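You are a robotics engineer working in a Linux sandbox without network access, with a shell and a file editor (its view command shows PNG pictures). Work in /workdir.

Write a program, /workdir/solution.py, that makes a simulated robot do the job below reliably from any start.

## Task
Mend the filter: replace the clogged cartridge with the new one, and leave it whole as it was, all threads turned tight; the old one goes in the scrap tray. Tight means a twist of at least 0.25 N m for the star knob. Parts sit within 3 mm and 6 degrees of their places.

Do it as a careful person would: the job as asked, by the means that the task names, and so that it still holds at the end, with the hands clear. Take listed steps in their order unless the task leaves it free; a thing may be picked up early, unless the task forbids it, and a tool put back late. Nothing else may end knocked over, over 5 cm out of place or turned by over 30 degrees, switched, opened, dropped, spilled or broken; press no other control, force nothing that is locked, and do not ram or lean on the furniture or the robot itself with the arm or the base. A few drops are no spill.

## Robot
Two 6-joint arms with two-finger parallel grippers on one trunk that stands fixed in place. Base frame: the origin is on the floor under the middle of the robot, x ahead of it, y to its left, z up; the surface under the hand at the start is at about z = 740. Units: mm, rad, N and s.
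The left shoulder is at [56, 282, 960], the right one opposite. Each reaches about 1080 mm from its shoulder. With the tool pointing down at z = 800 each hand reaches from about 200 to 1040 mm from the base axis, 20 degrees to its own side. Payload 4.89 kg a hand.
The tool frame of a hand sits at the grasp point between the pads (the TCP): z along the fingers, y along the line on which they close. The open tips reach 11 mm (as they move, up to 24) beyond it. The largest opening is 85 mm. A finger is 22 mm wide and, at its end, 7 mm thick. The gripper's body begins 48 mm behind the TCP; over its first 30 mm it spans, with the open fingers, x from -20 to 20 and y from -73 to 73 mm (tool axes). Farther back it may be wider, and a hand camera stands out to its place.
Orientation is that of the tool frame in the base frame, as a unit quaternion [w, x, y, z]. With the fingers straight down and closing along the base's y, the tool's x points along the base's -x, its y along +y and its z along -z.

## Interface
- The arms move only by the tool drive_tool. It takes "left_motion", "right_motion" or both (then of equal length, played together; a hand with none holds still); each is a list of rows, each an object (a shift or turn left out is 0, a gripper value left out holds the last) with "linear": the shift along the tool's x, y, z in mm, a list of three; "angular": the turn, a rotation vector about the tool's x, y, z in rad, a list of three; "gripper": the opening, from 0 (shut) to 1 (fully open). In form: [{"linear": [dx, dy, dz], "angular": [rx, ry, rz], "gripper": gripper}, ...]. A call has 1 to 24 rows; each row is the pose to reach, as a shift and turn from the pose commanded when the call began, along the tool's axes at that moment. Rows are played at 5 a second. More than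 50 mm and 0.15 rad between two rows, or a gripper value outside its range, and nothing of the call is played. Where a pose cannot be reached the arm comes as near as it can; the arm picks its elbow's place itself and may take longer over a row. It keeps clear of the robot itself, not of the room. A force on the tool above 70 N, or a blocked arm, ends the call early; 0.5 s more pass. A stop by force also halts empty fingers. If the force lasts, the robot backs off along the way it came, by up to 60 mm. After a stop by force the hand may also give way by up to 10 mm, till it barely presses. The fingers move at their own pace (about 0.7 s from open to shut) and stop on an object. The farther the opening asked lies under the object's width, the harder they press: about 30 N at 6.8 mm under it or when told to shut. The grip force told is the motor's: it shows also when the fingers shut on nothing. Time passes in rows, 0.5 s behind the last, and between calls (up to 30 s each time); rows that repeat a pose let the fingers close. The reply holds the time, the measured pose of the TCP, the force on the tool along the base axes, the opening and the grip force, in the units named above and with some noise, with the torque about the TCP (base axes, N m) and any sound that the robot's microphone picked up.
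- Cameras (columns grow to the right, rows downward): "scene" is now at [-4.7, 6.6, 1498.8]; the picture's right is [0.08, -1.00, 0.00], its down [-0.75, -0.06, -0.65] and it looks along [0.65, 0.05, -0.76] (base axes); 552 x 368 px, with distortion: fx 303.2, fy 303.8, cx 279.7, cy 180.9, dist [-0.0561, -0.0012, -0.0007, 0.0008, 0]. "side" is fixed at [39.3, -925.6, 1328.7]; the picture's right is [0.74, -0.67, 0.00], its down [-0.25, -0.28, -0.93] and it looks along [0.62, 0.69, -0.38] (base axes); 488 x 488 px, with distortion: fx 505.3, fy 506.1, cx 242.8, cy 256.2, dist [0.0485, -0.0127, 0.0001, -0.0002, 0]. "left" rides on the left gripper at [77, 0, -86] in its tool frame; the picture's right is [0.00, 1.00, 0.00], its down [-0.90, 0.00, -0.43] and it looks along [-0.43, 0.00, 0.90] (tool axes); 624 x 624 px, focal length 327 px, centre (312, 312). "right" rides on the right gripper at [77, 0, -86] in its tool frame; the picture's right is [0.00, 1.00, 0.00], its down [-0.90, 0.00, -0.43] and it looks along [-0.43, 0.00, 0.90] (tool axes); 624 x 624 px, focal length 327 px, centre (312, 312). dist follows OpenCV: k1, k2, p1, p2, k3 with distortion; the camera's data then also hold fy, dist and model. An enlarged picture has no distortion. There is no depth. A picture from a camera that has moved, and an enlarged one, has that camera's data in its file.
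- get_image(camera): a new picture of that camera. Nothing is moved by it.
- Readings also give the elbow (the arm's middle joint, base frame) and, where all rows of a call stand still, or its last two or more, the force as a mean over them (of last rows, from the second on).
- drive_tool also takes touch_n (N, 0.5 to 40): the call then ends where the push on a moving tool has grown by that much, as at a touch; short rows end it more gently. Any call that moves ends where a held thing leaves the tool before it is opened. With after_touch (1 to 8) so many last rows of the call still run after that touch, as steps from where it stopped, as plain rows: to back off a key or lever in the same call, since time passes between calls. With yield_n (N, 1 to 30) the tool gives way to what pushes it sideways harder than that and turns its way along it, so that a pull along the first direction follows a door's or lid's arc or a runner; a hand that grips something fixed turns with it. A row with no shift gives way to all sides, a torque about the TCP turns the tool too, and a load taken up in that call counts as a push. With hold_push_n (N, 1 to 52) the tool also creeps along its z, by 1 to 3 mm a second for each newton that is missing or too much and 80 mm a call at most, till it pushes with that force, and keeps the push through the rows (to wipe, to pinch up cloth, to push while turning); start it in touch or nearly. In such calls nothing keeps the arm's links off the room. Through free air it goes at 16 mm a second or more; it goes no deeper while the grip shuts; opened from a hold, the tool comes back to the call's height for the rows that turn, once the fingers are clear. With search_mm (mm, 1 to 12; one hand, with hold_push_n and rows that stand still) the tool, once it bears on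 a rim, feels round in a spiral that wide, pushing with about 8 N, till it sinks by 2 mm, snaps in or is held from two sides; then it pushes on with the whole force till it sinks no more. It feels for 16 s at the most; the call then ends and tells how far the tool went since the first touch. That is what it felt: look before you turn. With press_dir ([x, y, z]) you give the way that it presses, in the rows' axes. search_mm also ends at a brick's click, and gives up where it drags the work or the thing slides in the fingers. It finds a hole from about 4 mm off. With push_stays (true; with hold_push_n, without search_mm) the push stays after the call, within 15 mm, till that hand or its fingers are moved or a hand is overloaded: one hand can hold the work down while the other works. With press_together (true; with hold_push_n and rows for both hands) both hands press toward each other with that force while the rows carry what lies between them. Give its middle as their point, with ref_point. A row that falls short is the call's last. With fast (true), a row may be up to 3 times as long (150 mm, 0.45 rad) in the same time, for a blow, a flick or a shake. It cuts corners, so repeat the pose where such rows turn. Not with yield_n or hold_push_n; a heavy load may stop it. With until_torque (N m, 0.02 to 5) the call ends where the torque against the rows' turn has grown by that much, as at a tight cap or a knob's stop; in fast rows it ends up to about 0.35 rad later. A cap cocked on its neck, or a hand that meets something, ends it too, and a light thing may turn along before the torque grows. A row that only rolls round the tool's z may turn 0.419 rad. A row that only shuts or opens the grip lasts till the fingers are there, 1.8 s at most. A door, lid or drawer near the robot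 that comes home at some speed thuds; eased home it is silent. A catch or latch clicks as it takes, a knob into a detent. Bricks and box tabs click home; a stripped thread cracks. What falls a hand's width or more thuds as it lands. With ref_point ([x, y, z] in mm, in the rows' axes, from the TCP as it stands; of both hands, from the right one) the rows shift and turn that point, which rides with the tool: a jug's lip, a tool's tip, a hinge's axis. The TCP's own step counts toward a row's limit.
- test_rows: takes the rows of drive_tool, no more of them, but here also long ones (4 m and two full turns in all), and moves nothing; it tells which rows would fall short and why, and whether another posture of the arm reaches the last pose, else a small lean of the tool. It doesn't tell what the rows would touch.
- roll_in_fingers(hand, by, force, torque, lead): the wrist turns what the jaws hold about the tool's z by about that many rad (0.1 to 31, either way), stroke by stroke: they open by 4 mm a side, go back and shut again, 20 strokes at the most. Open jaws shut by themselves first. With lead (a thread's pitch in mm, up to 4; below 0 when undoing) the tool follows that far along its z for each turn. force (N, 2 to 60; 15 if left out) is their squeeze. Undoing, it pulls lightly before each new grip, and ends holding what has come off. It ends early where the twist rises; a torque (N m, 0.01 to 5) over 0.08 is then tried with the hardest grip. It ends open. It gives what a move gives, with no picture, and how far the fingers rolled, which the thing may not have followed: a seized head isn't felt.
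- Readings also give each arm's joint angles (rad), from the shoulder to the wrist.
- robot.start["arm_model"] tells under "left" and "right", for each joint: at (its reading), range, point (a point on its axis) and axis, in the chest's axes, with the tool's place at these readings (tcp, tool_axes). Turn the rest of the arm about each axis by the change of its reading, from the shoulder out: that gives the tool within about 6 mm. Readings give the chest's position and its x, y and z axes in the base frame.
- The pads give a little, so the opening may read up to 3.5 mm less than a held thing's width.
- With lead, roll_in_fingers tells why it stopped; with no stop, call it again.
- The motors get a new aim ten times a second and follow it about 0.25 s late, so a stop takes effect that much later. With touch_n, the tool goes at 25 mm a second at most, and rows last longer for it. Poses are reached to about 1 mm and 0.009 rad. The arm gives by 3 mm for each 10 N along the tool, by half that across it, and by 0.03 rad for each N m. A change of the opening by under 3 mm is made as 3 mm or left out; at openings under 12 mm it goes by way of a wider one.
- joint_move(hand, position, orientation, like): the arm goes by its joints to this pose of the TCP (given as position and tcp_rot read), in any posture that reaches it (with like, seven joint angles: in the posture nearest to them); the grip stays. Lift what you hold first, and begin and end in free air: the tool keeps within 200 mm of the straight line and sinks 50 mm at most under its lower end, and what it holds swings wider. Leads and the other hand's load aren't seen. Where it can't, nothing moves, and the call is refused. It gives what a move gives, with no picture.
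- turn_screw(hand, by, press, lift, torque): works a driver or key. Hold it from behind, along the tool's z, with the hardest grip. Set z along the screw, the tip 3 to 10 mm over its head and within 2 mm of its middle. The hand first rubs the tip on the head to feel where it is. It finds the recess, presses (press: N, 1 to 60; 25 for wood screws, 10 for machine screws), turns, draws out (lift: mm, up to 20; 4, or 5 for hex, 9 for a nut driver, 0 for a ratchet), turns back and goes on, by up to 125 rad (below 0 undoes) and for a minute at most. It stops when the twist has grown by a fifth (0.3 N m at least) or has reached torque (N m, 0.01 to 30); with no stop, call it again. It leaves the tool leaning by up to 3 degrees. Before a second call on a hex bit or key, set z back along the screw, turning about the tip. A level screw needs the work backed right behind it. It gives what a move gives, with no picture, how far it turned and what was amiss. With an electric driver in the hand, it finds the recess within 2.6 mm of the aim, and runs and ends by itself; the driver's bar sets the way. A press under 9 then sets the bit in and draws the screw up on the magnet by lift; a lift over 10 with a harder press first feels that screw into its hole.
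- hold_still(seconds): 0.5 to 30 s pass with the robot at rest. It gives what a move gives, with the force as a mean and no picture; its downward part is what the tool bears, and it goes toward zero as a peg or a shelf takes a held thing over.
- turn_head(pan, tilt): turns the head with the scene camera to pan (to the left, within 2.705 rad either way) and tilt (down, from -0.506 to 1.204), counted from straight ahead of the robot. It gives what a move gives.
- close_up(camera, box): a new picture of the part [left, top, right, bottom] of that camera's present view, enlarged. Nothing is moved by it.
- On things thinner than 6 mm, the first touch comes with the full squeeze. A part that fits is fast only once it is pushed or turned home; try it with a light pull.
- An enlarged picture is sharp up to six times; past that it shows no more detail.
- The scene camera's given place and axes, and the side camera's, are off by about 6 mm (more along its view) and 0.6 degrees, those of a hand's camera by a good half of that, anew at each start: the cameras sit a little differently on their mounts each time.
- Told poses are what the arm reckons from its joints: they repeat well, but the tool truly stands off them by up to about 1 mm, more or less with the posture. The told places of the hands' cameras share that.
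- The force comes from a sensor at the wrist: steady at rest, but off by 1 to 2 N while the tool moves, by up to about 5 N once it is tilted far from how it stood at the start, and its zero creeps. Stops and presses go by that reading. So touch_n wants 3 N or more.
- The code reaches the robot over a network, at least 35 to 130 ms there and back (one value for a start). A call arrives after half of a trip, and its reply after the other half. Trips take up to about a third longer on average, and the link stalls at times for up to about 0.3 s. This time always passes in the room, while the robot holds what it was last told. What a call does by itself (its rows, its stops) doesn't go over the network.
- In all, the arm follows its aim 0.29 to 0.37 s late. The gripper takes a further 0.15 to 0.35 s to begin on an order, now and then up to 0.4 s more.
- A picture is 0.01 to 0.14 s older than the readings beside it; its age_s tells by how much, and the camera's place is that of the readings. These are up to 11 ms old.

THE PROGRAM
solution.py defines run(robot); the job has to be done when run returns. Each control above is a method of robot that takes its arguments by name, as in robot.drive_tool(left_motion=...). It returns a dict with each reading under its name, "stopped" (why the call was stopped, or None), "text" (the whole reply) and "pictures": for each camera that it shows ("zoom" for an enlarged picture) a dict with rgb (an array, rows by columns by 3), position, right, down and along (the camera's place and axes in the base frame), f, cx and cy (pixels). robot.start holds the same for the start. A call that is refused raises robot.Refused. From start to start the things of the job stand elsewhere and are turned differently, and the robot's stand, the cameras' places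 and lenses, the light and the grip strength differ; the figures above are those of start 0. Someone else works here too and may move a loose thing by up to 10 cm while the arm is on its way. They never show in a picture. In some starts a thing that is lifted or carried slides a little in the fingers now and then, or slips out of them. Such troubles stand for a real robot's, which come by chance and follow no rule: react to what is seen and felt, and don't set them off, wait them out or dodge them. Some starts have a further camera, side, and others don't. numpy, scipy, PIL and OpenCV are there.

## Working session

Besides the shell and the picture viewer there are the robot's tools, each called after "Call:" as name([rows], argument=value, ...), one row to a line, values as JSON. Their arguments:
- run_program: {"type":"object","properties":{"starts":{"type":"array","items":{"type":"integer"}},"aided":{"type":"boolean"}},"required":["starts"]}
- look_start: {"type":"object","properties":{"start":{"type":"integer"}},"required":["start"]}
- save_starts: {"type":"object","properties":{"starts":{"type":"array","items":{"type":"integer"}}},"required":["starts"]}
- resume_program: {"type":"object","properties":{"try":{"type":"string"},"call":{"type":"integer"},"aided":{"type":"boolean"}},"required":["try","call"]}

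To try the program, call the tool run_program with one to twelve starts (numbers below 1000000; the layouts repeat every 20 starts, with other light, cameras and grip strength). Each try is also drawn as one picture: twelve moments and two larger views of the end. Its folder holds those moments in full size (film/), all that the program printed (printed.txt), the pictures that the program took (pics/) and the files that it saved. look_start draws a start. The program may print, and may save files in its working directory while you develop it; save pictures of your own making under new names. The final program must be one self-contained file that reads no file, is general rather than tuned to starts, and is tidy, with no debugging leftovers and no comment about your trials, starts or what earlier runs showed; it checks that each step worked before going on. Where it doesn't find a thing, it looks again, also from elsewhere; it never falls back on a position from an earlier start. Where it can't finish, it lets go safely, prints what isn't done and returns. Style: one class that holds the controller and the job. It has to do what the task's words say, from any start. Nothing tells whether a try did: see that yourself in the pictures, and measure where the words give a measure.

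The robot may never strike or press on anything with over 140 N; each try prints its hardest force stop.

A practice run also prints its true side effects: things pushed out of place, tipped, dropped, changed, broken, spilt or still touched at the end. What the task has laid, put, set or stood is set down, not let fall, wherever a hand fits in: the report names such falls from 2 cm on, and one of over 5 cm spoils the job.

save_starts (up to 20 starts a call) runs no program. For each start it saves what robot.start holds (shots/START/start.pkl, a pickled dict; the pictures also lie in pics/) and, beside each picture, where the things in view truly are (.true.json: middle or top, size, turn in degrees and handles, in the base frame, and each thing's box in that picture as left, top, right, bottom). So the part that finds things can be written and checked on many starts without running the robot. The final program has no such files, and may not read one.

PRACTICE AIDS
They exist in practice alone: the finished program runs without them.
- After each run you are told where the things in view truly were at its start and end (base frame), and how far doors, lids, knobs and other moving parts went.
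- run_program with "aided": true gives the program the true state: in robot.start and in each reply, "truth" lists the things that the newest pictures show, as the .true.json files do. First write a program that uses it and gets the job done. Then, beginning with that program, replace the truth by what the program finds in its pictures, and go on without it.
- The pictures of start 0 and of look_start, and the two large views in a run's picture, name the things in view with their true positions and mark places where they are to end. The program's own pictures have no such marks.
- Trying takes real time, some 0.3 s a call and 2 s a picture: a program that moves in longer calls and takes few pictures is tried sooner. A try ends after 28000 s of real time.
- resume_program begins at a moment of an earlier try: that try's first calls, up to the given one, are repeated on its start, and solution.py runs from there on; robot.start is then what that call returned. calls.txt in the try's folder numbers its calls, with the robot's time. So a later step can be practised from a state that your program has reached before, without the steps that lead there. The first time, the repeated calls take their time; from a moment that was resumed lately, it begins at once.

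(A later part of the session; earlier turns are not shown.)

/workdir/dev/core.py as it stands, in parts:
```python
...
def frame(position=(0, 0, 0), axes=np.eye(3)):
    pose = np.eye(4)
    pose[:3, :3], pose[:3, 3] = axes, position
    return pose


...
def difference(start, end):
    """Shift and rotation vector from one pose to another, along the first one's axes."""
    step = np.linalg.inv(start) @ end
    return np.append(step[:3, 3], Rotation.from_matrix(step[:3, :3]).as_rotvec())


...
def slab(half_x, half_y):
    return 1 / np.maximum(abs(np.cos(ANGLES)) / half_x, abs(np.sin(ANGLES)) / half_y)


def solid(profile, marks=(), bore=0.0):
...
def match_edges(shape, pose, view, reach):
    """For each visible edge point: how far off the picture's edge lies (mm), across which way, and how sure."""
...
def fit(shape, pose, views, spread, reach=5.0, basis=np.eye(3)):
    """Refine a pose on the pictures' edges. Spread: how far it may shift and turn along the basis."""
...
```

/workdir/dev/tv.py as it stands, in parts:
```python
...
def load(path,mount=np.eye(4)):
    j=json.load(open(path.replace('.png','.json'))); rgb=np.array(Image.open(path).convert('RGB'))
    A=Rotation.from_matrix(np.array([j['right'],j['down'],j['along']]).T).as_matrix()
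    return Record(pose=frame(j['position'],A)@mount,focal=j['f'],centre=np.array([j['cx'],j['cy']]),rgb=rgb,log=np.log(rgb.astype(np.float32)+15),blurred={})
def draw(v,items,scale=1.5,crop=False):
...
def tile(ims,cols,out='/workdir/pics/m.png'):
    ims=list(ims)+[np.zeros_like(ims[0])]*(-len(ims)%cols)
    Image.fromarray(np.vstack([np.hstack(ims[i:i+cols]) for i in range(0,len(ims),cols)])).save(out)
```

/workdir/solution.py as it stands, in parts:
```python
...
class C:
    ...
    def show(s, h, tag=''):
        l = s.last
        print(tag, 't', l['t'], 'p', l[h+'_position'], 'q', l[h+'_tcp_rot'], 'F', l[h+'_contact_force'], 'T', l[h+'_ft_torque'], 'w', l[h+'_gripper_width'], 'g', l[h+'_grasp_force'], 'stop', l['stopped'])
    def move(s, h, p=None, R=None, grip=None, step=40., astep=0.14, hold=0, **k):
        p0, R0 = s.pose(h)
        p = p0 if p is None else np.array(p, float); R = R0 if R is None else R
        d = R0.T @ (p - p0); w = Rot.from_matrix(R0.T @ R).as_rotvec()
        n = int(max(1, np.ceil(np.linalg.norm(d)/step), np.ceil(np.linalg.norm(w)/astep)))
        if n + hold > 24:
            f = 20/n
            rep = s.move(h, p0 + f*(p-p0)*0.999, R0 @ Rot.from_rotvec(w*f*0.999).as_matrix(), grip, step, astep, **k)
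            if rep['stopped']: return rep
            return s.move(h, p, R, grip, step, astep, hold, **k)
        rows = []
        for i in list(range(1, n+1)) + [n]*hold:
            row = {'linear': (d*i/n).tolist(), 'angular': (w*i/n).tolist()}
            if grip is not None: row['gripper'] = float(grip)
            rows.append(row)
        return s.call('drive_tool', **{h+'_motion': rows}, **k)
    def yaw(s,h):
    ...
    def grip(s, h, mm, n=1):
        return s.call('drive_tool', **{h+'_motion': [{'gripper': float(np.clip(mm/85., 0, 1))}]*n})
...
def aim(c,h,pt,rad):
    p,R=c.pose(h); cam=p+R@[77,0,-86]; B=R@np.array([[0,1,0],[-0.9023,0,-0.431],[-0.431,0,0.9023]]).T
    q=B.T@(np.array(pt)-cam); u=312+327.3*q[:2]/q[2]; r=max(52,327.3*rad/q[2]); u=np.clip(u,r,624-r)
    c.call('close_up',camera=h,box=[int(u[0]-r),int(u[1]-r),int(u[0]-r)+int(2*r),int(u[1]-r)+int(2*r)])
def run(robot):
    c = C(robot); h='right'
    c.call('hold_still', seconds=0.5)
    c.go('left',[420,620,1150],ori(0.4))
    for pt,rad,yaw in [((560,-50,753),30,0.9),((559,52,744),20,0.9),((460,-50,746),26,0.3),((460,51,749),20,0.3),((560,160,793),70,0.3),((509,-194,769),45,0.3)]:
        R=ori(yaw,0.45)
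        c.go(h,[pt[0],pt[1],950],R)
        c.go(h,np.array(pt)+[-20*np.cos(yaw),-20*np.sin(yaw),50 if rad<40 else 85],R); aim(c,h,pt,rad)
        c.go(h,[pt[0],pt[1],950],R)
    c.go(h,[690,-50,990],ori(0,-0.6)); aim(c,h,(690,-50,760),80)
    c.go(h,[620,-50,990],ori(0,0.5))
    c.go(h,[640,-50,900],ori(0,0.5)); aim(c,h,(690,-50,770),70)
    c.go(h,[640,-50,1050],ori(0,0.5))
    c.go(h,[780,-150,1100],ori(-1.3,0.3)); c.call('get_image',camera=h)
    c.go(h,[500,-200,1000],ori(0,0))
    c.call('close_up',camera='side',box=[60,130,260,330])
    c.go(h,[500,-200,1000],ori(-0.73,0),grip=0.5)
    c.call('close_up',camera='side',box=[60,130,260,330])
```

```bash
cd /workdir/dev && cat > t6.py <<'E'
from tv import *
import pickle
for k in range(0,20,2):
    s=pickle.load(open(f'/workdir/shots/{k}/start.pkl','rb')); o=[]
    for h in ('right',):
        p=s['pictures'][h]; q=s[h+'_tcp_rot']; T=frame(s[h+'_position'],Rotation.from_quat(q[1:]+q[:1]).as_matrix())
        L=np.linalg.inv(T)@frame(p['position'],np.array([p['right'],p['down'],p['along']]).T)
        print(k,L[:3,3],L[:3,2],p['f'],p['cx'],p['cy'],p['rgb'].shape,[x for x in p if x not in('rgb','position','right','down','along','f','cx','cy')], s['pictures']['scene']['rgb'].shape,s['pictures']['scene']['f'])
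print(s['arm_model']['left'])
print(s['left_joint angles'],s['left_position'],type(p['rgb']),p['rgb'].dtype)
E
python3 t6.py; cat > t7.py <<'E'
from tv import *
D='/workdir/runs/015_start0/pics/'
V=[load(D+f'{f}_zoom.png') for f in (147,151)]
def mk(px,py,pz,h,hz,r,rz,ri): return solid([(slab(px,py),0),(slab(px,py),pz),(slab(h,h),pz),(slab(h,h),hz),(r,hz),(r,rz),(23,rz),(23,102)],[(ri,rz)])
x=np.array([41.5,61,6,36.5,43,35.5,50,32]); sp=[20,20,.5,.003,.003,1]
def sc(S,Ps):
    m=[match_edges(S,P,v,0.6) for P,v in zip(Ps,V)]; return sum(np.sum(a[3]*np.exp(-(a[2]/0.25)**2))/a[4] for a in m)/2
F=lambda S:[fit(S,frame((690,-50,739)),[v],sp,4) for v in V]
Ps=F(mk(*x)); best=sc(mk(*x),Ps)
for st in (2,1,1,.5,.5,.25):
    for i in range(len(x)):
        for d in (st,-st):
            y=x.copy(); y[i]+=d; S=mk(*y); Q=F(S); s=sc(S,Q)
            if s>best: best,x,Ps=s,y,Q
print(x,[P[:3,3] for P in Ps],best)
tile([draw(v,[(mk(*x),P)],1.3) for P,v in zip(Ps,V)],2)
E
python3 t7.py
```

```text
0 [ 76.33   0.65 -86.05] [-0.43  0.    0.9 ] 327.3 312.0 312.0 (624, 624, 3) ['age_s'] (368, 552, 3) 303.2
2 [ 77.3    0.93 -86.2 ] [-0.43 -0.    0.9 ] 327.3 312.0 312.0 (624, 624, 3) ['age_s'] (368, 552, 3) 260.6
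4 [ 77.03  -0.48 -86.26] [-0.43 -0.    0.9 ] 327.3 312.0 312.0 (624, 624, 3) ['age_s'] (368, 552, 3) 262.3
6 [ 77.3  -0.6 -86.2] [-0.43  0.    0.9 ] 327.3 312.0 312.0 (624, 624, 3) ['age_s'] (368, 552, 3) 312.0
8 [ 77.    0.7 -86.2] [-0.43  0.    0.9 ] 327.3 312.0 312.0 (624, 624, 3) ['age_s'] (368, 552, 3) 310.9
10 [ 77.3  -0.6 -86.1] [-0.43 -0.    0.9 ] 327.3 312.0 312.0 (624, 624, 3) ['age_s'] (368, 552, 3) 295.6
12 [ 76.13  -0.19 -82.55] [-0.43  0.    0.9 ] 327.3 312.0 312.0 (624, 624, 3) ['age_s'] (368, 552, 3) 266.8
14 [ 76.2    0.38 -86.1 ] [-0.43  0.    0.9 ] 327.3 312.0 312.0 (624, 624, 3) ['age_s'] (368, 552, 3) 313.5
16 [ 77.3    0.85 -86.2 ] [-0.43  0.    0.9 ] 327.3 312.0 312.0 (624, 624, 3) ['age_s'] (368, 552, 3) 274.8
18 [ 77.    1.1 -86.5] [-0.43 -0.    0.9 ] 327.3 312.0 312.0 (624, 624, 3) ['age_s'] (368, 552, 3) 251.0
{'at': [0.19513, 0.02374, 0.0, 1.51687, 1.54182, 1.57115, 0.19478], 'range': [[-2.96706, 2.96706], [-1.65806, 1.95477], [0.0, 0.0], [0.03491, 2.86234], [-1.15192, 4.76475], [-2.96706, 2.96706], [-3.05433, 3.05433]], 'point': [[60.0, 420.0, 0.0], [33.2, 284.6, 0.0], [33.2, 284.6, 0.0], [68.5, 411.2, 424.9], [452.9, 335.2, 436.8], [428.3, 210.6, 436.8], [526.5, 191.2, 336.9]], 'axis': [[0.0, 0.0, -1.0], [0.1939, 0.981, 0.0], [0.0, 0.0, 0.0], [0.1939, 0.981, 0.0], [-0.1939, -0.981, 0.0], [0.981, -0.1939, 0.0013], [-0.0014, -0.0001, 1.0]], 'slides': [False, False, False, False, False, False, False], 'tcp': [526.7, 191.2, 194.9], 'tool_axes': [[-1.0, 0.0004, -0.0014], [0.0004, 1.0, 0.0001], [0.0014, 0.0001, -1.0]]}
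[0.195, 0.024, 0.0, 1.517, 1.541, 1.571, 0.195] [526.6, 191.0, 1155.0] <class 'numpy.ndarray'> uint8
[41.5  61.    7.25 36.5  43.   34.75 49.   32.  ] [array([689.71, -51.22, 739.38]), array([690.54, -50.97, 738.52])] 0.5343845903872879
```

View /workdir/pics/m.png

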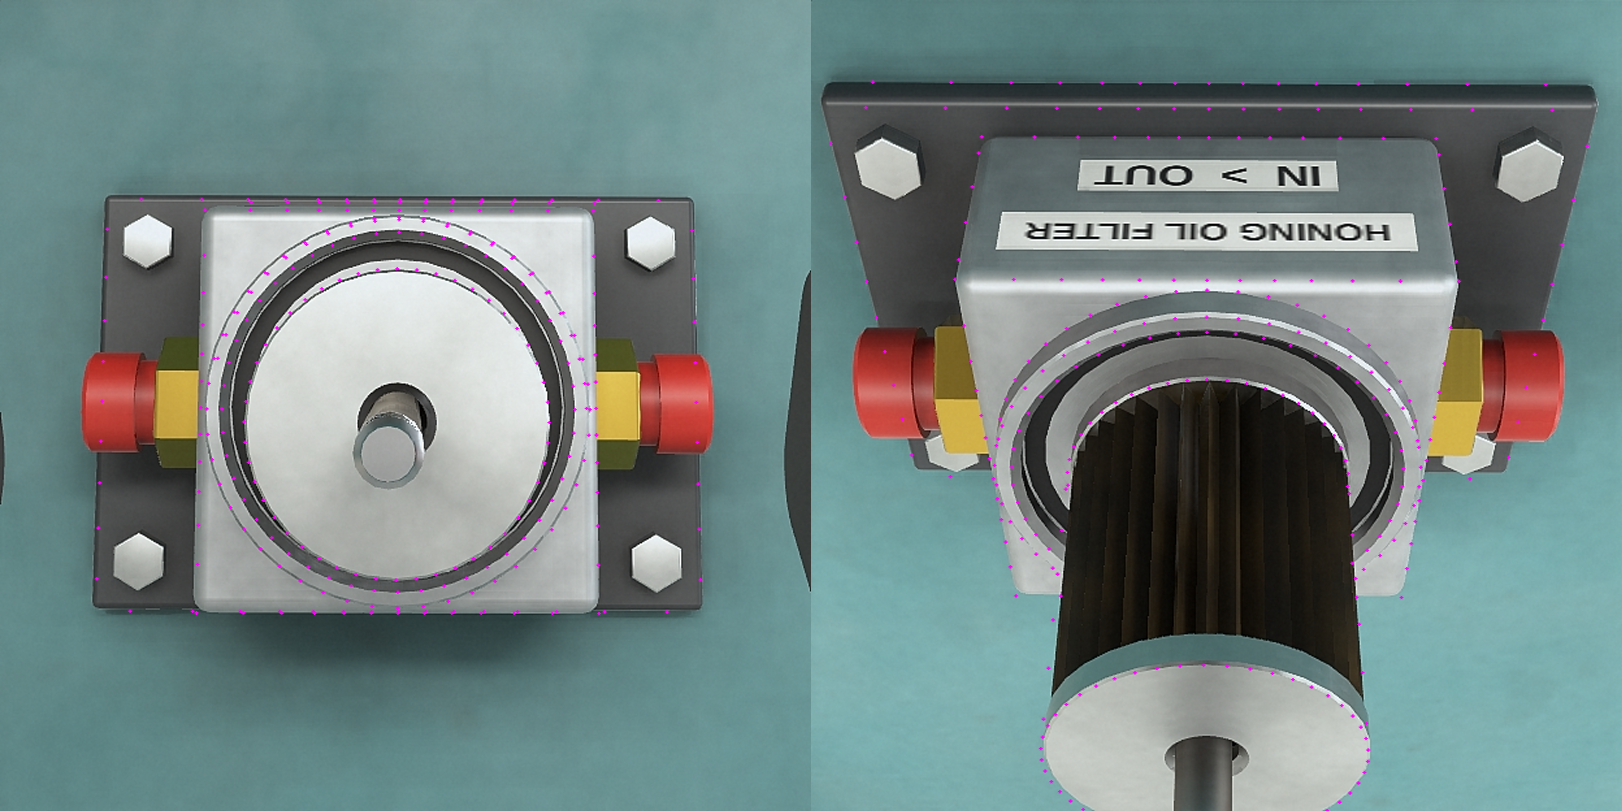

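```bash
cd /workdir/dev && cat > main.py <<'E'
"""Mends the oil filter: strips it, swaps the cartridge, builds it up again and tightens the star knob.

Lengths are in mm, angles in rad. A pose is a 4 x 4 matrix; a part's frame has its origin in the middle
of its foot and z along its axis. A stance is a hand's (x, y, z, yaw, tilt), with the jaws closing level.
"""

from functools import lru_cache
from itertools import product
from types import SimpleNamespace as Record

import cv2
import numpy as np
from scipy.spatial.transform import Rotation

TABLE = 740.0        # nominal height of the bench
ROD_TIP = 171.0      # height of the filter's rod over the bench
TALL = 290.0         # height assumed for whatever else covers the mat
PITCH = 1.25         # of the knob's thread
TORQUE = 0.5         # N m, asked of the knob
CELL = 4.0           # of the bench map
SIDES = {'right': -1, 'left': 1}
TILTS = (0.0, 0.3, -0.3, 0.45, -0.45, 0.6, -0.6, 0.7, -0.8, -0.95, -1.1)
UP = np.array([0.0, 0.0, 1.0])
RAISE = np.array([0.0, 0.0, 1.0, 0.0, 0.0])
ANGLES = np.linspace(0, 2 * np.pi, 192, endpoint=False)
CELLS = np.stack(np.meshgrid(np.arange(100, 1400, CELL), np.arange(-1000, 1000, CELL), indexing='ij'), -1)

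# Colour ranges relative to the mat: log(red / green), log(blue / green) and log brightness.
COLOURS = {
    'mat': ((-0.30, -0.10, -1.3), (0.15, 0.12, 0.5)),
    'pale': ((0.15, -0.20, -0.9), (0.45, 0.15, 2.0)),
    'dark': ((0.15, -0.30, -1.3), (0.50, 0.20, 0.15)),
    'black': ((-0.20, -0.60, -5.0), (1.00, 0.20, -1.3)),
    'blue': ((-1.20, 0.18, -2.0), (0.20, 1.00, 1.0)),
    'red': ((0.90, -0.22, -2.0), (3.00, 0.20, 1.0)),
    'copper': ((0.45, -0.80, -2.5), (1.20, -0.15, 1.0)),
    'yellow': ((0.30, -2.00, -2.0), (0.85, -0.30, 1.0)),
}


# Geometry

def turn(vector):
    return Rotation.from_rotvec(vector).as_matrix()


def frame(position=(0, 0, 0), axes=np.eye(3)):
    pose = np.eye(4)
    pose[:3, :3], pose[:3, 3] = axes, position
    return pose


def carry(pose, points):
    return np.asarray(points, float) @ pose[:3, :3].T + pose[:3, 3]


def difference(start, end):
    """Shift and rotation vector from one pose to another, along the first one's axes."""
    step = np.linalg.inv(start) @ end
    return np.append(step[:3, 3], Rotation.from_matrix(step[:3, :3]).as_rotvec())


def apart(one, other):
    return np.linalg.norm(np.subtract(one[:2], other[:2]))


def wrap(angle):
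    return (angle + np.pi) % (2 * np.pi) - np.pi


def lean(pose):
    return np.arccos(np.clip(pose[2, 2], -1, 1))


def heading(pose):
    return np.arctan2(-pose[0, 1], pose[1, 1])


def orient(yaw, tilt):
    """Tool axes: straight down at no tilt, pointing ahead along the yaw at a positive one."""
    return turn(UP * yaw) @ turn([0, -tilt, 0]) @ np.diag([-1.0, 1.0, -1.0])


def tool_pose(stance):
    return frame(stance[:3], orient(*stance[3:]))


def upright_tilt(grasp):
    """The tilt at which a part that is held like this stands upright."""
    return np.arctan2(-grasp[0, 2], -grasp[2, 2])


def gaps(points, prisms):
    """Level distance of points from prisms, given as (x, y, half x, half y, yaw, rounding, top)."""
    x, y = points[..., :1] - prisms[:, 0], points[..., 1:2] - prisms[:, 1]
    cos, sin = np.cos(prisms[:, 4]), np.sin(prisms[:, 4])
    return np.hypot(np.maximum(abs(cos * x + sin * y) - prisms[:, 2], 0),
                    np.maximum(abs(cos * y - sin * x) - prisms[:, 3], 0)) - prisms[:, 5]


# The hand

def finger_reach(opening):
    """How far the fingertips stand beyond the TCP."""
    return np.sqrt(57.15 ** 2 - (opening / 2 - 5) ** 2) - 32.95


@lru_cache(maxsize=None)
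def hand_blocks(opening):
    """Clouds of points that fill the fingers, the palm, the camera, the plug and the wrist, in the tool frame."""
    half, tip = opening / 2, finger_reach(opening)
    fingers = [(11, half + 8, tip - 10, tip), (11, half + 14, tip - 38, tip - 10), (18, 45 + opening / 3, -48, tip - 38)]
    boxes = [((-x, x), (side * half, side * y), (back, front)) for x, y, back, front in fingers for side in (-1, 1)]
    boxes += [((-19, 19), (-73, 73), (-80, -48)), ((62, 110), (-18, 18), (-125, -76)), ((38, 62), (-8, 8), (-140, -100)),
              ((-57, -30), (-17, 17), (-124, -78)), ((-38, 38), (-45, 45), (-200, -90))]
    return [np.array(list(product(*(np.linspace(a, b, int(abs(b - a) / 10) + 2) for a, b in box)))) for box in boxes]


def hand_points(stance, opening):
    return carry(tool_pose(stance), np.vstack(hand_blocks(round(opening))))


# Shapes: stacks of rings about an axis

def star(spin=0.0):
    return 17.5 + 2.5 * np.cos(6 * (ANGLES - spin))


def slab(half_x, half_y):
    return 1 / np.maximum(abs(np.cos(ANGLES)) / half_x, abs(np.sin(ANGLES)) / half_y)


def solid(profile, marks=(), bore=0.0):
    """A shape from its (radius, height) profile; marks are further rings that show as edges."""
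    radii = np.array([np.broadcast_to(r, ANGLES.shape) for r, _ in [*profile, *marks]], float)
    heights = np.array([z for _, z in [*profile, *marks]], float)
    rings = np.stack([radii * np.cos(ANGLES), radii * np.sin(ANGLES), 0 * radii + heights[:, None]], -1)
    count, height = len(profile), profile[-1][1]
    levels = np.arange(0.125, height, 0.25)
    walls = np.stack([np.interp(levels, heights[:count], r) for r in radii[:count].T], 1)
    return Record(rings=rings, count=count, height=height, walls=walls, bore=bore,
                  radius=radii.max(), middle=UP * height / 2, size=np.hypot(radii.max(), height / 2))


def bored(profile, chamfer=1.5):
    height = profile[-1][1]
    hole = [(4.5 + chamfer, 0), (4.5, chamfer), (4.5, height - chamfer), (4.5 + chamfer, height)]
    return solid(profile, hole, 4.6 + chamfer)


def washer(radius, height, chamfer=1.5):
    return bored([(radius - 0.5, 0), (radius, 0.5), (radius, height - 0.5), (radius - 0.5, height)], chamfer)


BASE = [(slab(42, 62), 0), (slab(42, 62), 6), (slab(37, 37), 6), (slab(37, 37), 43.5), (35, 44), (35, 49.5)]
BOWL = [(30, 0), (30, 92), (26, 94), (14, 94), (14, 106)]
CARTRIDGE = bored([(23, 0), (23, 4.5), (22.3, 4.5), (22.3, 53.5), (23, 53.5), (23, 58)])
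KNOB = solid([(8, 0), (8, 13.5), (star(), 13.5), (star(), 26)])
TRAY = solid([(slab(60, 75), 0), (slab(60, 75), 30)], [(slab(57, 72), 30)])


def whole_filter(spin):
    return solid(BASE + [(30, 49.5)] + [(r, z + 44) for r, z in BOWL[1:]]
                 + [(13, 150), (13, 158), (8, 158), (8, 171.5), (star(spin), 171.5), (star(spin), 184)])


def thing(name, shape, colours, seat=0, band=(0, 0), grip=0, two_way=False):
    """Seat: height of its foot in the filter. Band, grip: where the jaws may hold it, and where best."""
    return Record(name=name, shape=shape, colours=colours, seat=seat, band=band, grip=grip, two_way=two_way,
                  width=2 * shape.radius, pose=None, last_seen=None)


def middle(part):
    return carry(part.pose, part.shape.middle)


def within(shape, points):
    radius = np.hypot(points[..., 0], points[..., 1])
    level = np.floor(points[..., 2] * 4).astype(int)
    sector = np.rint(np.arctan2(points[..., 1], points[..., 0]) / ANGLES[1]).astype(int)
    wall = shape.walls[np.clip(level, 0, len(shape.walls) - 1), sector % len(ANGLES)]
    return (level >= 0) & (level < len(shape.walls)) & (radius < 0.985 * wall - 0.1) & (radius >= shape.bore)


def skin(shape, grow=0.0):
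    """Points on a shape's wall, grown or shrunk, about its middle."""
    levels = np.linspace(0, len(shape.walls) - 1, 5).astype(int)
    angles, radii = ANGLES[::16], shape.walls[levels, ::16] + grow
    heights = np.linspace(-1, 1, 5)[:, None] * (shape.height / 2 + grow) + 0 * radii
    return np.stack([radii * np.cos(angles), radii * np.sin(angles), heights], -1).reshape(-1, 3)


def discs(part):
    """Round prisms that cover a part."""
    shape, slope = part.shape, np.sin(lean(part.pose))
    between = np.arange(0, len(shape.walls), 32) if slope > 0.1 else []
    slices = [(np.hypot(*ring[:, :2].T).max(), ring[0, 2]) for ring in shape.rings[:shape.count]]
    slices += [(shape.walls[level].max(), level / 4) for level in between]
    centres = carry(part.pose, [UP * z for _, z in slices])
    return [(x, y, 0, 0, 0, r, z + r * slope) for (x, y, z), (r, _) in zip(centres, slices)]


def outline(shape, eye):
    """Points and directions of the edges and the silhouette that an eye in the shape's frame can see."""
    rings, wall = shape.rings, shape.rings[:shape.count]
    forward = np.roll(rings, -1, 1) - rings
    points, lines = [rings[:, ::4].reshape(-1, 3)], [(forward + np.roll(forward, 1, 1))[:, ::4].reshape(-1, 3)]
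    rise = np.diff(wall, axis=0)
    facing = np.sum(np.cross(forward[:shape.count - 1], rise) * (eye - wall[:-1]), -1) > 0
    for ring, sector in zip(*np.nonzero(facing != np.roll(facing, 1, 1))):
        count = int(abs(rise[ring, sector, 2]) / min(0.12 * shape.radius, 4.0))
        points.append(wall[ring, sector] + np.outer((np.arange(count) + 0.5) / max(count, 1), rise[ring, sector]))
        lines.append(np.tile(rise[ring, sector], (count, 1)))
    points, lines = np.vstack(points), np.vstack(lines)
    rays = (eye - points) / np.linalg.norm(eye - points, axis=1, keepdims=True)
    hidden = within(shape, points[:, None] + rays[:, None] * np.geomspace(0.6, 200, 36)[:, None]).any(1)
    return points[~hidden], lines[~hidden] / np.linalg.norm(lines[~hidden], axis=1, keepdims=True)


# Pictures

def tones(rgb):
    red, green, blue = cv2.split(np.log(cv2.GaussianBlur(rgb.astype(np.float32), (0, 0), 1.0) + 6))
    return cv2.merge([red - green, blue - green, (red + green + blue) / 3])


def mat_tone(rgb):
    tone = tones(rgb).reshape(-1, 3)
    teal = (tone[:, 0] < -0.12) & (tone[:, 1] - tone[:, 0] > 0.05) & (tone[:, 2] > 3.5)
    return np.median(tone[teal], 0) if teal.any() else np.float32([-0.3, 0.0, 4.8])


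def coloured(view, names):
    return np.max([cv2.inRange(view.tone, *COLOURS[name]) for name in names], 0).astype(np.float32) / 255


def project(view, points):
    local = (points - view.pose[:3, 3]) @ view.pose[:3, :3]
    return view.centre + view.focal * local[..., :2] / np.maximum(local[..., 2:], 1.0)


def sample(image, pixels, outside=0.0):
    grid = np.clip(pixels, -9, 9999).reshape(len(pixels), -1, 2).astype(np.float32) - 0.5
    values = cv2.remap(image, grid, None, cv2.INTER_LINEAR, borderValue=[outside] * 4)
    return values.reshape(pixels.shape[:-1] + image.shape[2:])


def blot(mask, pixels, border):
    """Clears the convex hull of some pixels out of a mask."""
    hull = cv2.convexHull(np.clip(pixels, -3000, 3000).reshape(-1, 2).astype(np.int32))
    cv2.fillConvexPoly(mask, hull, 0)
    cv2.polylines(mask, [hull], True, 0, 2 * border)


def match_edges(shape, pose, view, reach):
    """For each visible edge point: across which way the picture's edge lies, how far off, and how clear it is."""
    eye, axes = view.pose[:3, 3], view.pose[:3, :3]
    points, lines = outline(shape, carry(np.linalg.inv(pose), eye))
    points, lines = carry(pose, points), lines @ pose[:3, :3].T
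    pixels = project(view, points)
    along = project(view, points + 0.1 * lines) - pixels
    along /= np.linalg.norm(along, axis=1, keepdims=True) + 1e-9
    normal = along[:, ::-1] * [-1, 1]
    depth = (points - eye) @ axes[:, 2]
    span = max(reach * view.focal / max(np.median(depth), 40.0), 1.6)
    blur = max(0.7, 2 ** np.round(np.log2(span / 8)))
    if blur not in view.blurred:
        view.blurred[blur] = cv2.GaussianBlur(view.log, (0, 0), blur)
    steps = np.linspace(-1.3, 1.3, 27) * span
    spots, image = pixels[:, None] + normal[:, None] * steps[:, None], view.blurred[blur]
    change = [np.linalg.norm(sample(image, spots + way, np.nan) - sample(image, spots - way, np.nan), axis=-1)
              for way in max(blur, 1.0) * np.array([normal, along])[:, :, None]]
    seen = np.isfinite(change[0] + change[1]).all(1) & (depth > 20)
    across, lengthwise = np.nan_to_num(change)
    strength = across ** 2 / (across ** 2 + 4 * lengthwise ** 2 + 0.06 ** 2)
    peak = (across[:, 1:-1] >= across[:, :-2]) & (across[:, 1:-1] > across[:, 2:])
    merit = peak * strength[:, 1:-1] * np.exp(-1.5 * (steps[1:-1] / span) ** 2)
    best, rows = merit.argmax(1), np.arange(len(points))
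    low, top, high = (across[rows, best + i] for i in range(3))
    fraction = np.clip((high - low) / (4 * top - 2 * low - 2 * high + 1e-9), -0.5, 0.5)
    offset = (steps[best + 1] + fraction * (steps[1] - steps[0])) * depth / view.focal
    slope = np.column_stack([normal, -np.sum(normal * (pixels - view.centre), 1) / view.focal]) @ axes.T
    return points, slope, offset, merit[rows, best] * seen


def fit(shape, pose, views, spread, reach=6.0, basis=np.eye(3), camera_spread=(1e-6,) * 6):
    """Refines a pose on the pictures' edges; the spreads tell how far it, and the camera on its mount, may be off.

    Returns the pose, the share of its edges that the pictures bear out, and the camera's correction.
    """
    anchor = frame(carry(pose, shape.middle), basis)
    state, stiffness = np.zeros(12), np.diag(np.append(spread, camera_spread) ** -2.0)
    now, mount = pose, np.eye(4)
    for width in np.repeat(np.geomspace(reach, 0.6, 5), 2):
        matrix, vector, merits = stiffness.copy(), -stiffness @ state, []
        for view in views:
            camera = view.pose @ mount
            points, slope, offset, merit = match_edges(shape, now, Record(**{**vars(view), 'pose': camera}), width)
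            rows = np.hstack([slope @ basis, np.cross(points - carry(now, shape.middle), slope) @ basis,
                              -slope @ camera[:3, :3], -np.cross(points - camera[:3, 3], slope) @ camera[:3, :3]])
            weight = merit ** 2 * 100 / len(merit) / (width / 4) ** 2
            matrix += rows.T @ (rows * weight[:, None])
            vector += rows.T @ (offset * weight)
            merits.append(merit.mean())
        state += np.linalg.solve(matrix, vector)
        now = anchor @ frame(state[:3], turn(state[3:6])) @ np.linalg.inv(anchor) @ pose
        mount = frame(state[6:9], turn(state[9:]))
    return now, np.mean(merits), mount


def cover(view, mask, points, middles):
    """For each middle, the share of the points about it that fall on a mask."""
    return sample(mask, project(view, middles[:, None] + points)).mean(1)


def best_fit(part, poses, views, spread, reach=6.0, basis=np.eye(3)):
    """The best of the fits from some first guesses, or None if its edges and colours don't tell of the part."""
    if part.shape is KNOB:
        poses = [pose @ frame(axes=turn(UP * spin)) for pose in poses for spin in (0.0, 0.35, -0.35)]
    masks, best, best_score = [coloured(view, part.colours) for view in views], None, 0.4
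    for guess in poses:
        pose, edges, _ = fit(part.shape, guess, views, spread, reach, basis)
        inner, centre = skin(part.shape, -2.0) @ pose[:3, :3].T, carry(pose, [part.shape.middle])
        fill = np.mean([cover(view, mask, inner, centre) for view, mask in zip(views, masks)])
        score = edges * min(1.0, fill / 0.75) ** 2
        if score > best_score:
            best, best_score = pose, score
    return best


def peaks(scores, points, count, distance):
    """Indices of the highest scores that lie some distance apart."""
    scores, found = scores.copy(), []
    while len(found) < count and len(scores) and scores.max() > 0:
        found.append(scores.argmax())
        scores[np.linalg.norm(points - points[found[-1]], axis=1) < distance] = 0
    return found


class FilterMender:
    """The controller and the job. A step that fails raises RuntimeError, and is then tried afresh."""

    def __init__(self, robot):
        self.robot = robot
        self.readings = dict(robot.start)
        self.hand = 'right'
        self.held, self.grasp = None, None
        self.aim = {hand: self.tool(hand) for hand in SIDES}
        self.shoulder = {hand: np.add(robot.start['chest position'], robot.start['arm_model'][hand]['point'][0])
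                         for hand in SIDES}
        self.first = {camera: robot.start['pictures'][camera] for camera in ('scene', *SIDES)}
        self.tint = {camera: mat_tone(picture['rgb']) for camera, picture in self.first.items()}
        self.mount = {camera: np.eye(4) for camera in self.first}
        self.overviews = [self.view(hand, self.first[hand]) for hand in SIDES]
        self.lens = {view.camera: np.linalg.inv(self.tool(view.camera)) @ view.told for view in self.overviews}
        self.bases = {}
        self.table = TABLE
        self.knob = thing('star knob', KNOB, ('dark', 'black'), 158, (14, 26), 22)
        self.collar = thing('sealing collar', washer(13, 8, 1.2), ('copper',), 150, (0.5, 7.5), 4, True)
        self.bowl = thing('filter bowl', bored(BOWL), ('blue',), 44, (2, 92), 80)
        self.sleeve = thing('spacer sleeve', washer(11, 19), ('pale',), 114, (0.5, 18.5), 9, True)
        self.magnet = thing('swarf magnet', washer(19, 12), ('dark', 'black'), 102, (0.5, 11.5), 6, True)
        self.old = thing('clogged cartridge', CARTRIDGE, ('pale', 'dark', 'black', 'copper'), 44, (0, 58), 44, True)
        self.new = thing('new cartridge', CARTRIDGE, ('pale', 'yellow'), 44, (0, 58), 44, True)
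        self.tray = thing('scrap tray', TRAY, ('red',))
        self.stack = [self.knob, self.collar, self.bowl, self.sleeve, self.magnet]
        self.parts = [*self.stack, self.old, self.new]
        self.spoiled_spots = []
        self.chart()

    # The job

    def mend(self):
        steps = [('find the filter, the tray and the new cartridge', self.survey, ())]
        steps += [(f'take off the {part.name}', self.bring, (part, 'bench')) for part in self.stack]
        steps += [('put the clogged cartridge in the scrap tray', self.bring, (self.old, 'tray'))]
        steps += [(f'fit the {part.name}', self.bring, (part, 'rod')) for part in [self.new, *reversed(self.stack)]]
        try:
            while steps:
                self.persist(steps[0][1], *steps[0][2])
                steps.pop(0)
            print('The filter is mended.')
        except RuntimeError as trouble:
            print(f'Stopped: {trouble}. Not done: ' + '; '.join(step[0] for step in steps) + '.')
        finally:
            self.withdraw()

    def persist(self, step, *arguments, tries=7):
        for left in reversed(range(tries)):
            try:
                return step(*arguments)
            except RuntimeError:
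                if not left:
                    raise
                self.recover()

    def survey(self):
        """Measures the filter with each hand, which also calibrates its camera, and finds the loose things."""
        for spot in self.leads(self.bowl, self.bowl.seat):
            for hand in sorted(SIDES, key=lambda hand: -apart(self.shoulder[hand], spot)):
                if hand not in self.bases:
                    self.use(hand)
                    self.measure_filter(spot)
            if len(self.bases) == len(SIDES):
                break
        else:
            raise RuntimeError('the filter cannot be made out')
        self.find(self.tray)
        self.find(self.new)

    def bring(self, part, where):
        """Takes a part to the bench, the tray or the rod; by way of the bench if it needs another grip."""
        for _ in range(4):
            goal, tilt = self.pick(part, where)
            if goal == 'rod':
                self.put_on_rod(part)
            else:
                self.set_down(part, goal, tilt)
            if not self.look(part):
                self.find(part)
            if goal == where and self.is_at(part, where):
                return
        raise RuntimeError(f'the {part.name} does not come to rest in its place')

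    def is_at(self, part, where):
        if where == 'tray':
            if not self.look(self.tray):
                self.find(self.tray)
            x, y, z = carry(np.linalg.inv(self.tray.pose), middle(part))
            return abs(x) < 45 and abs(y) < 60 and z < 38
        if where == 'rod':
            error = part.pose[:3, 3] - self.seat(part)
            return np.linalg.norm(error) < 2.5 and lean(part.pose) < 0.08
        return not self.on_rod(part)

    def recover(self):
        """Frees the hand after a failed step: what it still holds is set down on the bench."""
        part = self.held
        for _ in range(2):
            try:
                if self.held:
                    self.draw_off_rod()
                    self.set_down(part, 'bench', None)
                else:
                    self.clear()
                return
            except RuntimeError:
                continue

    def withdraw(self):
        self.recover()
        try:
            if self.held:
                self.shift(UP * (self.table - self.stance()[2]), 2.0, touch_n=5)
                self.let_go()
            self.park()
        except RuntimeError as trouble:
            print(f'The hand is not clear: {trouble}.')

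    # Picking and placing

    def pick(self, part, where):
        """Takes a part up; returns where this grip can bring it, and at which tilt it is to be set down."""
        for _ in range(4):
            if part.pose is None:
                self.find(part)
            hand, stance, opening, goal, tilt = self.plan(part, where)
            self.use(hand)
            self.open_to(opening)
            planned = middle(part)
            self.travel(stance + RAISE * max(45.0, self.rise(stance, opening, 20.0, 20.0)))
            if not self.look(part):
                self.lose(part)
            elif np.linalg.norm(middle(part) - planned) < 3.0:
                break
        else:
            raise RuntimeError(f'the {part.name} does not stay where it was seen')
        stance[:2] += (middle(part) - planned)[:2]
        self.shift((stance[:3] - self.tool()[:3, 3]) * [1, 1, 0])
        if self.shift(UP * (stance[2] - self.stance()[2]), 5.0, touch_n=8):
            self.lose(part)
            raise RuntimeError(f'the fingers met something at the {part.name}')
        self.grasp = np.linalg.inv(self.tool()) @ part.pose
        self.grasp[1, 3] -= carry(self.grasp, part.shape.middle)[1]
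        if part is self.knob and self.on_rod(part) and lean(part.pose) < 0.1:
            self.unscrew()
        else:
            self.open_to(part.width - 9)
        if abs(self.reading('gripper_width') - part.width) > 4.5:
            self.open_to(opening)
            self.lose(part)
            raise RuntimeError(f'the jaws did not close on the {part.name}')
        self.held = part
        self.draw_off_rod()
        return goal, tilt

    def draw_off_rod(self):
        foot = (self.tool() @ self.grasp)[:3, 3]
        needed = self.table + ROD_TIP + 10 - foot[2]
        if apart(foot, self.seat(self.held)) < 15 and needed > 0:
            self.move(UP * needed, 12.0)

    def set_down(self, part, where, tilt):
        tilt = self.stance()[4] if tilt is None else tilt
        stance = self.placing(self.hand, part, self.grasp, where, tilt, self.stance()[3])
        if stance is None:
            raise RuntimeError(f'there is no room to set the {part.name} down')
        self.travel(stance + RAISE * 40)
        self.shift(UP * (stance[2] + 10 - self.stance()[2]), 5.0, touch_n=6)
        for force in (4, 8):
            touched = self.shift(UP * (stance[2] - 8 - self.stance()[2]), 2.0, touch_n=force)
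            if self.stance()[2] < stance[2] + 2:
                break
        if not touched or self.stance()[2] > stance[2] + 12:
            self.spoiled_spots.append((*stance[:2], 0, 0, 0, 10, self.table))
            if where == 'tray':
                self.lose(self.tray)
            raise RuntimeError(f'the {part.name} did not meet the {where} at its height')
        self.let_go()
        rest = stance[2] - tool_pose(stance)[2, 3] + (tool_pose(stance) @ self.grasp)[2, 3]
        part.pose[2, 3] = rest

    def put_on_rod(self, part):
        """Lines the held part up over the rod by sight, and slides it down by touch."""
        stance = self.placing(self.hand, part, self.grasp, 'rod', upright_tilt(self.grasp), self.stance()[3])
        if stance is None:
            raise RuntimeError(f'the {part.name} cannot be brought over the rod')
        tip, seat = self.table + ROD_TIP, self.seat(part)
        self.travel(stance + RAISE * (tip + 14 - seat[2]))
        self.line_up(part, tip + 6)
        if part is self.knob:
            return self.screw_on()
        if self.lower_foot(tip - 14, 2.0, 12):
            self.feel_for_hole()
        if self.lower_foot(seat[2] + 8, 5.0, 15):
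            self.feel_for_hole()
            self.lower_foot(seat[2] + 8, 3.0, 20)
        for force in (8, 16):
            self.lower_foot(seat[2] - 6, 2.0, force)
            if self.foot()[2] < seat[2] + 1.5:
                break
        if self.foot()[2] > seat[2] + 5:
            raise RuntimeError(f'the {part.name} sticks on the rod')
        self.let_go()
        part.pose = frame(seat)

    def line_up(self, part, height):
        """Measures how the part lies in the jaws, and brings it upright over the rod with its foot at this height."""
        for _ in range(3):
            tool = self.tool()
            view = self.close_up(carry(tool @ self.grasp, part.shape.middle), part.shape.size + 8)
            guesses = [frame(UP * -slide) @ tool @ self.grasp for slide in (0, 4)]
            pose = best_fit(part, guesses, [view], (2, 0.4, 2, 0.01, 0.04, 0.5), 5.0, turn(UP * heading(tool)))
            if pose is None:
                raise RuntimeError(f'the {part.name} cannot be made out between the jaws')
            self.grasp = np.linalg.inv(tool) @ pose
            goal = np.append(self.seat(part)[:2], height)
            if apart(carry(pose, part.shape.middle), goal) < 0.7 and abs(pose[2, 3] - height) < 2 and lean(pose) < 0.02:
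                return
            stance = self.stance()
            stance[4] += upright_tilt(self.grasp) - np.arcsin(tool[2, 0] * -1)
            self.follow([stance])
            self.move(goal + part.shape.middle - carry(self.tool() @ self.grasp, part.shape.middle), 5.0)

    def foot(self):
        return (self.tool() @ self.grasp)[:3, 3]

    def lower_foot(self, height, step, force):
        drop = self.foot()[2] - height
        return drop > 0 and self.shift(-UP * drop, step, touch_n=force)

    def feel_for_hole(self):
        down = self.tool()[:3, :3].T @ -UP
        self.drive([np.zeros(6)] * 3, hold_push_n=10, search_mm=4, press_dir=down.tolist())
        self.aim[self.hand] = self.tool()
        self.check_hold()

    def let_go(self):
        part, self.held = self.held, None
        part.pose = self.tool() @ self.grasp
        self.open_to(part.width + 16)
        self.clear()

    def lose(self, part):
        if part.pose is not None:
            part.last_seen, part.pose = middle(part), None

    # The star knob

    def unscrew(self):
        start = self.tool()[2, 3]
        for _ in range(6):
            self.roll(by=-31, lead=-PITCH)
            if self.reading('grasp_force') > 3:
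                return
        self.lose(self.knob)
        raise RuntimeError(f'the star knob does not come off; the hand rose by {self.tool()[2, 3] - start:.0f} mm')

    def screw_on(self):
        """Starts the knob on its thread with one long turn under a light push, then rolls it home."""
        knob, seat, tip = self.knob, self.seat(self.knob), self.table + ROD_TIP
        self.lower_foot(tip - 10, 2.0, 8)
        if self.foot()[2] > tip - 1.5:
            self.feel_for_hole()
        start = self.stance()
        end = self.arm(self.hand, start).bearing - 2.5
        turns = np.linspace(0, end - start[3], int((start[3] - end) / 0.13) + 2)[1:]
        for some in np.array_split(turns, len(turns) // 22 + 1):
            height = self.stance()[2]
            self.follow([[*(seat + turn(UP * angle) @ (start[:3] - seat))[:2], height, start[3] + angle, start[4]]
                         for angle in some], hold_push_n=4)
        knob.pose, self.held = self.tool() @ self.grasp, None
        self.open_to(knob.width + 16)
        self.follow([[*seat[:2], knob.pose[2, 3] + knob.grip + 8, end, 0.0]])
        for _ in range(6):
            stop = self.roll(by=31, lead=PITCH, torque=TORQUE)
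            if stop:
                break
        self.open_to(knob.width + 16)
        knob.pose = frame(seat)
        self.clear()
        if 'rose to the torque' not in (stop or ''):
            self.lose(knob)
            raise RuntimeError('the star knob does not come tight')

    def roll(self, **options):
        stop = self.call('roll_in_fingers', hand=self.hand, force=20, **options)['stopped']
        self.aim[self.hand] = self.tool()
        return stop

    # Planning

    def seat(self, part):
        return np.append(self.bases[self.hand][:2, 3], self.table + part.seat)

    def on_rod(self, part):
        return bool(self.bases) and apart(middle(part), self.base()[:3, 3]) < 8

    def base(self):
        return self.bases.get(self.hand, next(iter(self.bases.values())))

    def obstacles(self, slack=0.0, target=None):
        """Prisms over all that is known to stand on the bench; those apart from the work are grown by the slack."""
        prisms = [(0, 0, 0, 0, 0, 0, self.table)]
        if self.bases:
            x, y, yaw = *self.base()[:2, 3], heading(self.base())
            prisms += [(x, y, a, b, yaw, slack, self.table + top) for a, b, top in ((42, 62, 11), (37, 37, 50), (12, 63, 37))]
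            prisms += [(x, y, 0, 0, 0, 4, self.table + ROD_TIP)]
        if self.tray.pose is not None:
            walls = [(x, 0, 2, 75) for x in (-58, 58)] + [(0, y, 60, 2) for y in (-73, 73)]
            prisms += [(*carry(self.tray.pose, (x, y, 0))[:2], a, b, heading(self.tray.pose), slack, self.table + top)
                       for x, y, a, b, top in [(*wall, 30) for wall in walls] + [(0, 0, 58, 73, 4)]]
        for part in self.parts:
            if part.pose is not None and part is not self.held and part is not target:
                grow = 0.0 if self.on_rod(part) else slack
                prisms += [(*disc[:5], disc[5] + grow, disc[6]) for disc in discs(part)]
        return np.array(prisms, float)

    def headroom(self, points, prisms, margin, gap, wall_margin):
        """How far points must go up to pass, by the gap, over all that lies within the margin beside them."""
        prisms = prisms[gaps(points.mean(0), prisms) < 400]
        floor = np.where(gaps(points, prisms) < margin, prisms[:, 6], self.table).max(1, initial=self.table)
        cells = np.clip(np.rint((points[:, :2] - CELLS[0, 0]) / CELL).astype(int), 0, np.subtract(self.room.shape, 1))
        floor[self.room[tuple(cells.T)] < wall_margin] = self.table + TALL
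        return np.max(floor + gap - points[:, 2])

    def rise(self, stance, opening, margin, gap, prisms=None, hand=None):
        """How far a stance must go up for the hand, its wrist and its load to be clear."""
        points = [hand_points(stance, opening), self.arm(hand or self.hand, stance).points]
        if self.held and prisms is None:
            shape = self.held.shape
            points.append(carry(tool_pose(stance) @ self.grasp, np.vstack([skin(shape), skin(shape, -2) * [0.3, 0.3, 1]]) + shape.middle))
        prisms = self.obstacles() if prisms is None else prisms
        return self.headroom(np.vstack(points), prisms, margin, gap, 4 + margin / 3)

    def arm(self, hand, stance):
        """Which way the arm points at a stance, how far it is stretched, and points about its wrist joints."""
        side, shoulder, fingers = SIDES[hand], self.shoulder[hand], orient(*stance[3:])[:, 2]
        wrist = stance[:3] - 242 * fingers
        x, y = (wrist - shoulder)[:2]
        bearing = np.arctan2(y, x) + side * np.arcsin(134 / max(np.hypot(x, y), 134))
        across = np.array([-np.sin(bearing), np.cos(bearing), 0])
        ahead = np.cross(fingers, across)
        joint = wrist - 100 * ahead / np.linalg.norm(ahead)
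        forearm = joint + side * 134 * across
        ball = 45.0 * np.array(list(product((-1, 0, 1), (-1, 0, 1), (-1, 0)))) * [1, 1, 1.3]
        stretch = np.linalg.norm(forearm - shoulder)
        return Record(bearing=bearing, stretch=stretch, points=np.vstack([centre + ball for centre in (wrist, joint, forearm)]),
                      reaches=300 < stretch < 806 and abs(stance[3] - bearing) < 2.65 and joint[0] > 170)

    def clears(self, hand, stance, opening, prisms, lift):
        """Whether the hand is free and within reach at a stance, and up to a lift over it."""
        return (all(self.arm(hand, stance + RAISE * height).reaches for height in (0, lift))
                and self.rise(stance, opening, 3.0, 1.2, prisms, hand) <= 0)

    def plan(self, part, where):
        """The easiest grip that takes a part from where it is to its goal, or else to the bench."""
        if where == 'tray' and self.tray.pose is None:
            self.find(self.tray)
        if part.two_way and part.pose[2, 2] < 0:
            part.pose = part.pose @ frame(UP * part.shape.height, turn([np.pi, 0, 0]))
        options = sorted(self.grips(part), key=lambda option: option[0])
        goals = ['bench'] if where == 'bench' or lean(part.pose) > 0.1 else [where, 'bench']
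        for goal, (slack, play) in product(goals, ((8.0, 16), (0.0, 10))):
            prisms, opening = self.obstacles(slack, part), min(part.width + play + (part is self.bowl) * slack, 85)
            for _, hand, stance, tilt in options:
                if part is self.knob and stance[4] and lean(part.pose) < 0.1 and (goal == 'rod' or self.on_rod(part)):
                    continue
                stance = self.seat_grip(hand, part, stance.copy(), tilt, opening, prisms)
                if stance is None:
                    continue
                grasp = np.linalg.inv(tool_pose(stance)) @ part.pose
                if self.placing(hand, part, grasp, goal, tilt, stance[3]) is not None:
                    return hand, stance, opening, goal, tilt
        self.lose(part)
        raise RuntimeError(f'no hand can get at the {part.name}')

    def grips(self, part):
        """Yields (cost, hand, stance, tilt for setting down) for the ways to take a part across its axis."""
        point, axis, slope = carry(part.pose, UP * part.grip), part.pose[:3, 2], lean(part.pose)
        tipping = np.arctan2(part.shape.walls[0].min(), 0.6 * part.shape.height)
        for hand in SIDES:
            bearing = self.arm(hand, np.append(point, (0, 0))).bearing
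            yaws = bearing + np.linspace(-2.6, 2.6, 21)
            if np.sin(slope) > 0.1:
                yaws = bearing + wrap(np.arctan2(axis[1], axis[0]) + np.array([0, np.pi]) - bearing)
            for yaw, tilt in product(yaws, TILTS):
                axes = orient(yaw, tilt)
                stance = np.append(point - 8 * axes[:, 2], (yaw, tilt))
                upright = upright_tilt(frame(axes=axes.T) @ part.pose) if slope > 0.1 else tilt
                way = np.sign(upright - tilt)
                ends = [(upright, 0)]
                if slope > 0.1:
                    ends += [(upright - way * 0.7 * tipping, 3), (tilt + way * np.pi / 2, 6) if slope > 2.4 else (tilt, 9)]
                cost = (tilt ** 2 + 0.3 * (tilt < 0) + 0.15 * abs(yaw - bearing) + 0.4 * (hand != self.hand)
                        + max(0.0, self.arm(hand, stance + RAISE * 100).stretch - 740) / 100)
                yield from ((cost + extra + end ** 2, hand, stance, end) for end, extra in ends if -1.15 < end < 1.0)

    def seat_grip(self, hand, part, stance, tilt, opening, prisms):
        """Draws a grip back until the hand is clear both here and when setting down; None if too little is held."""
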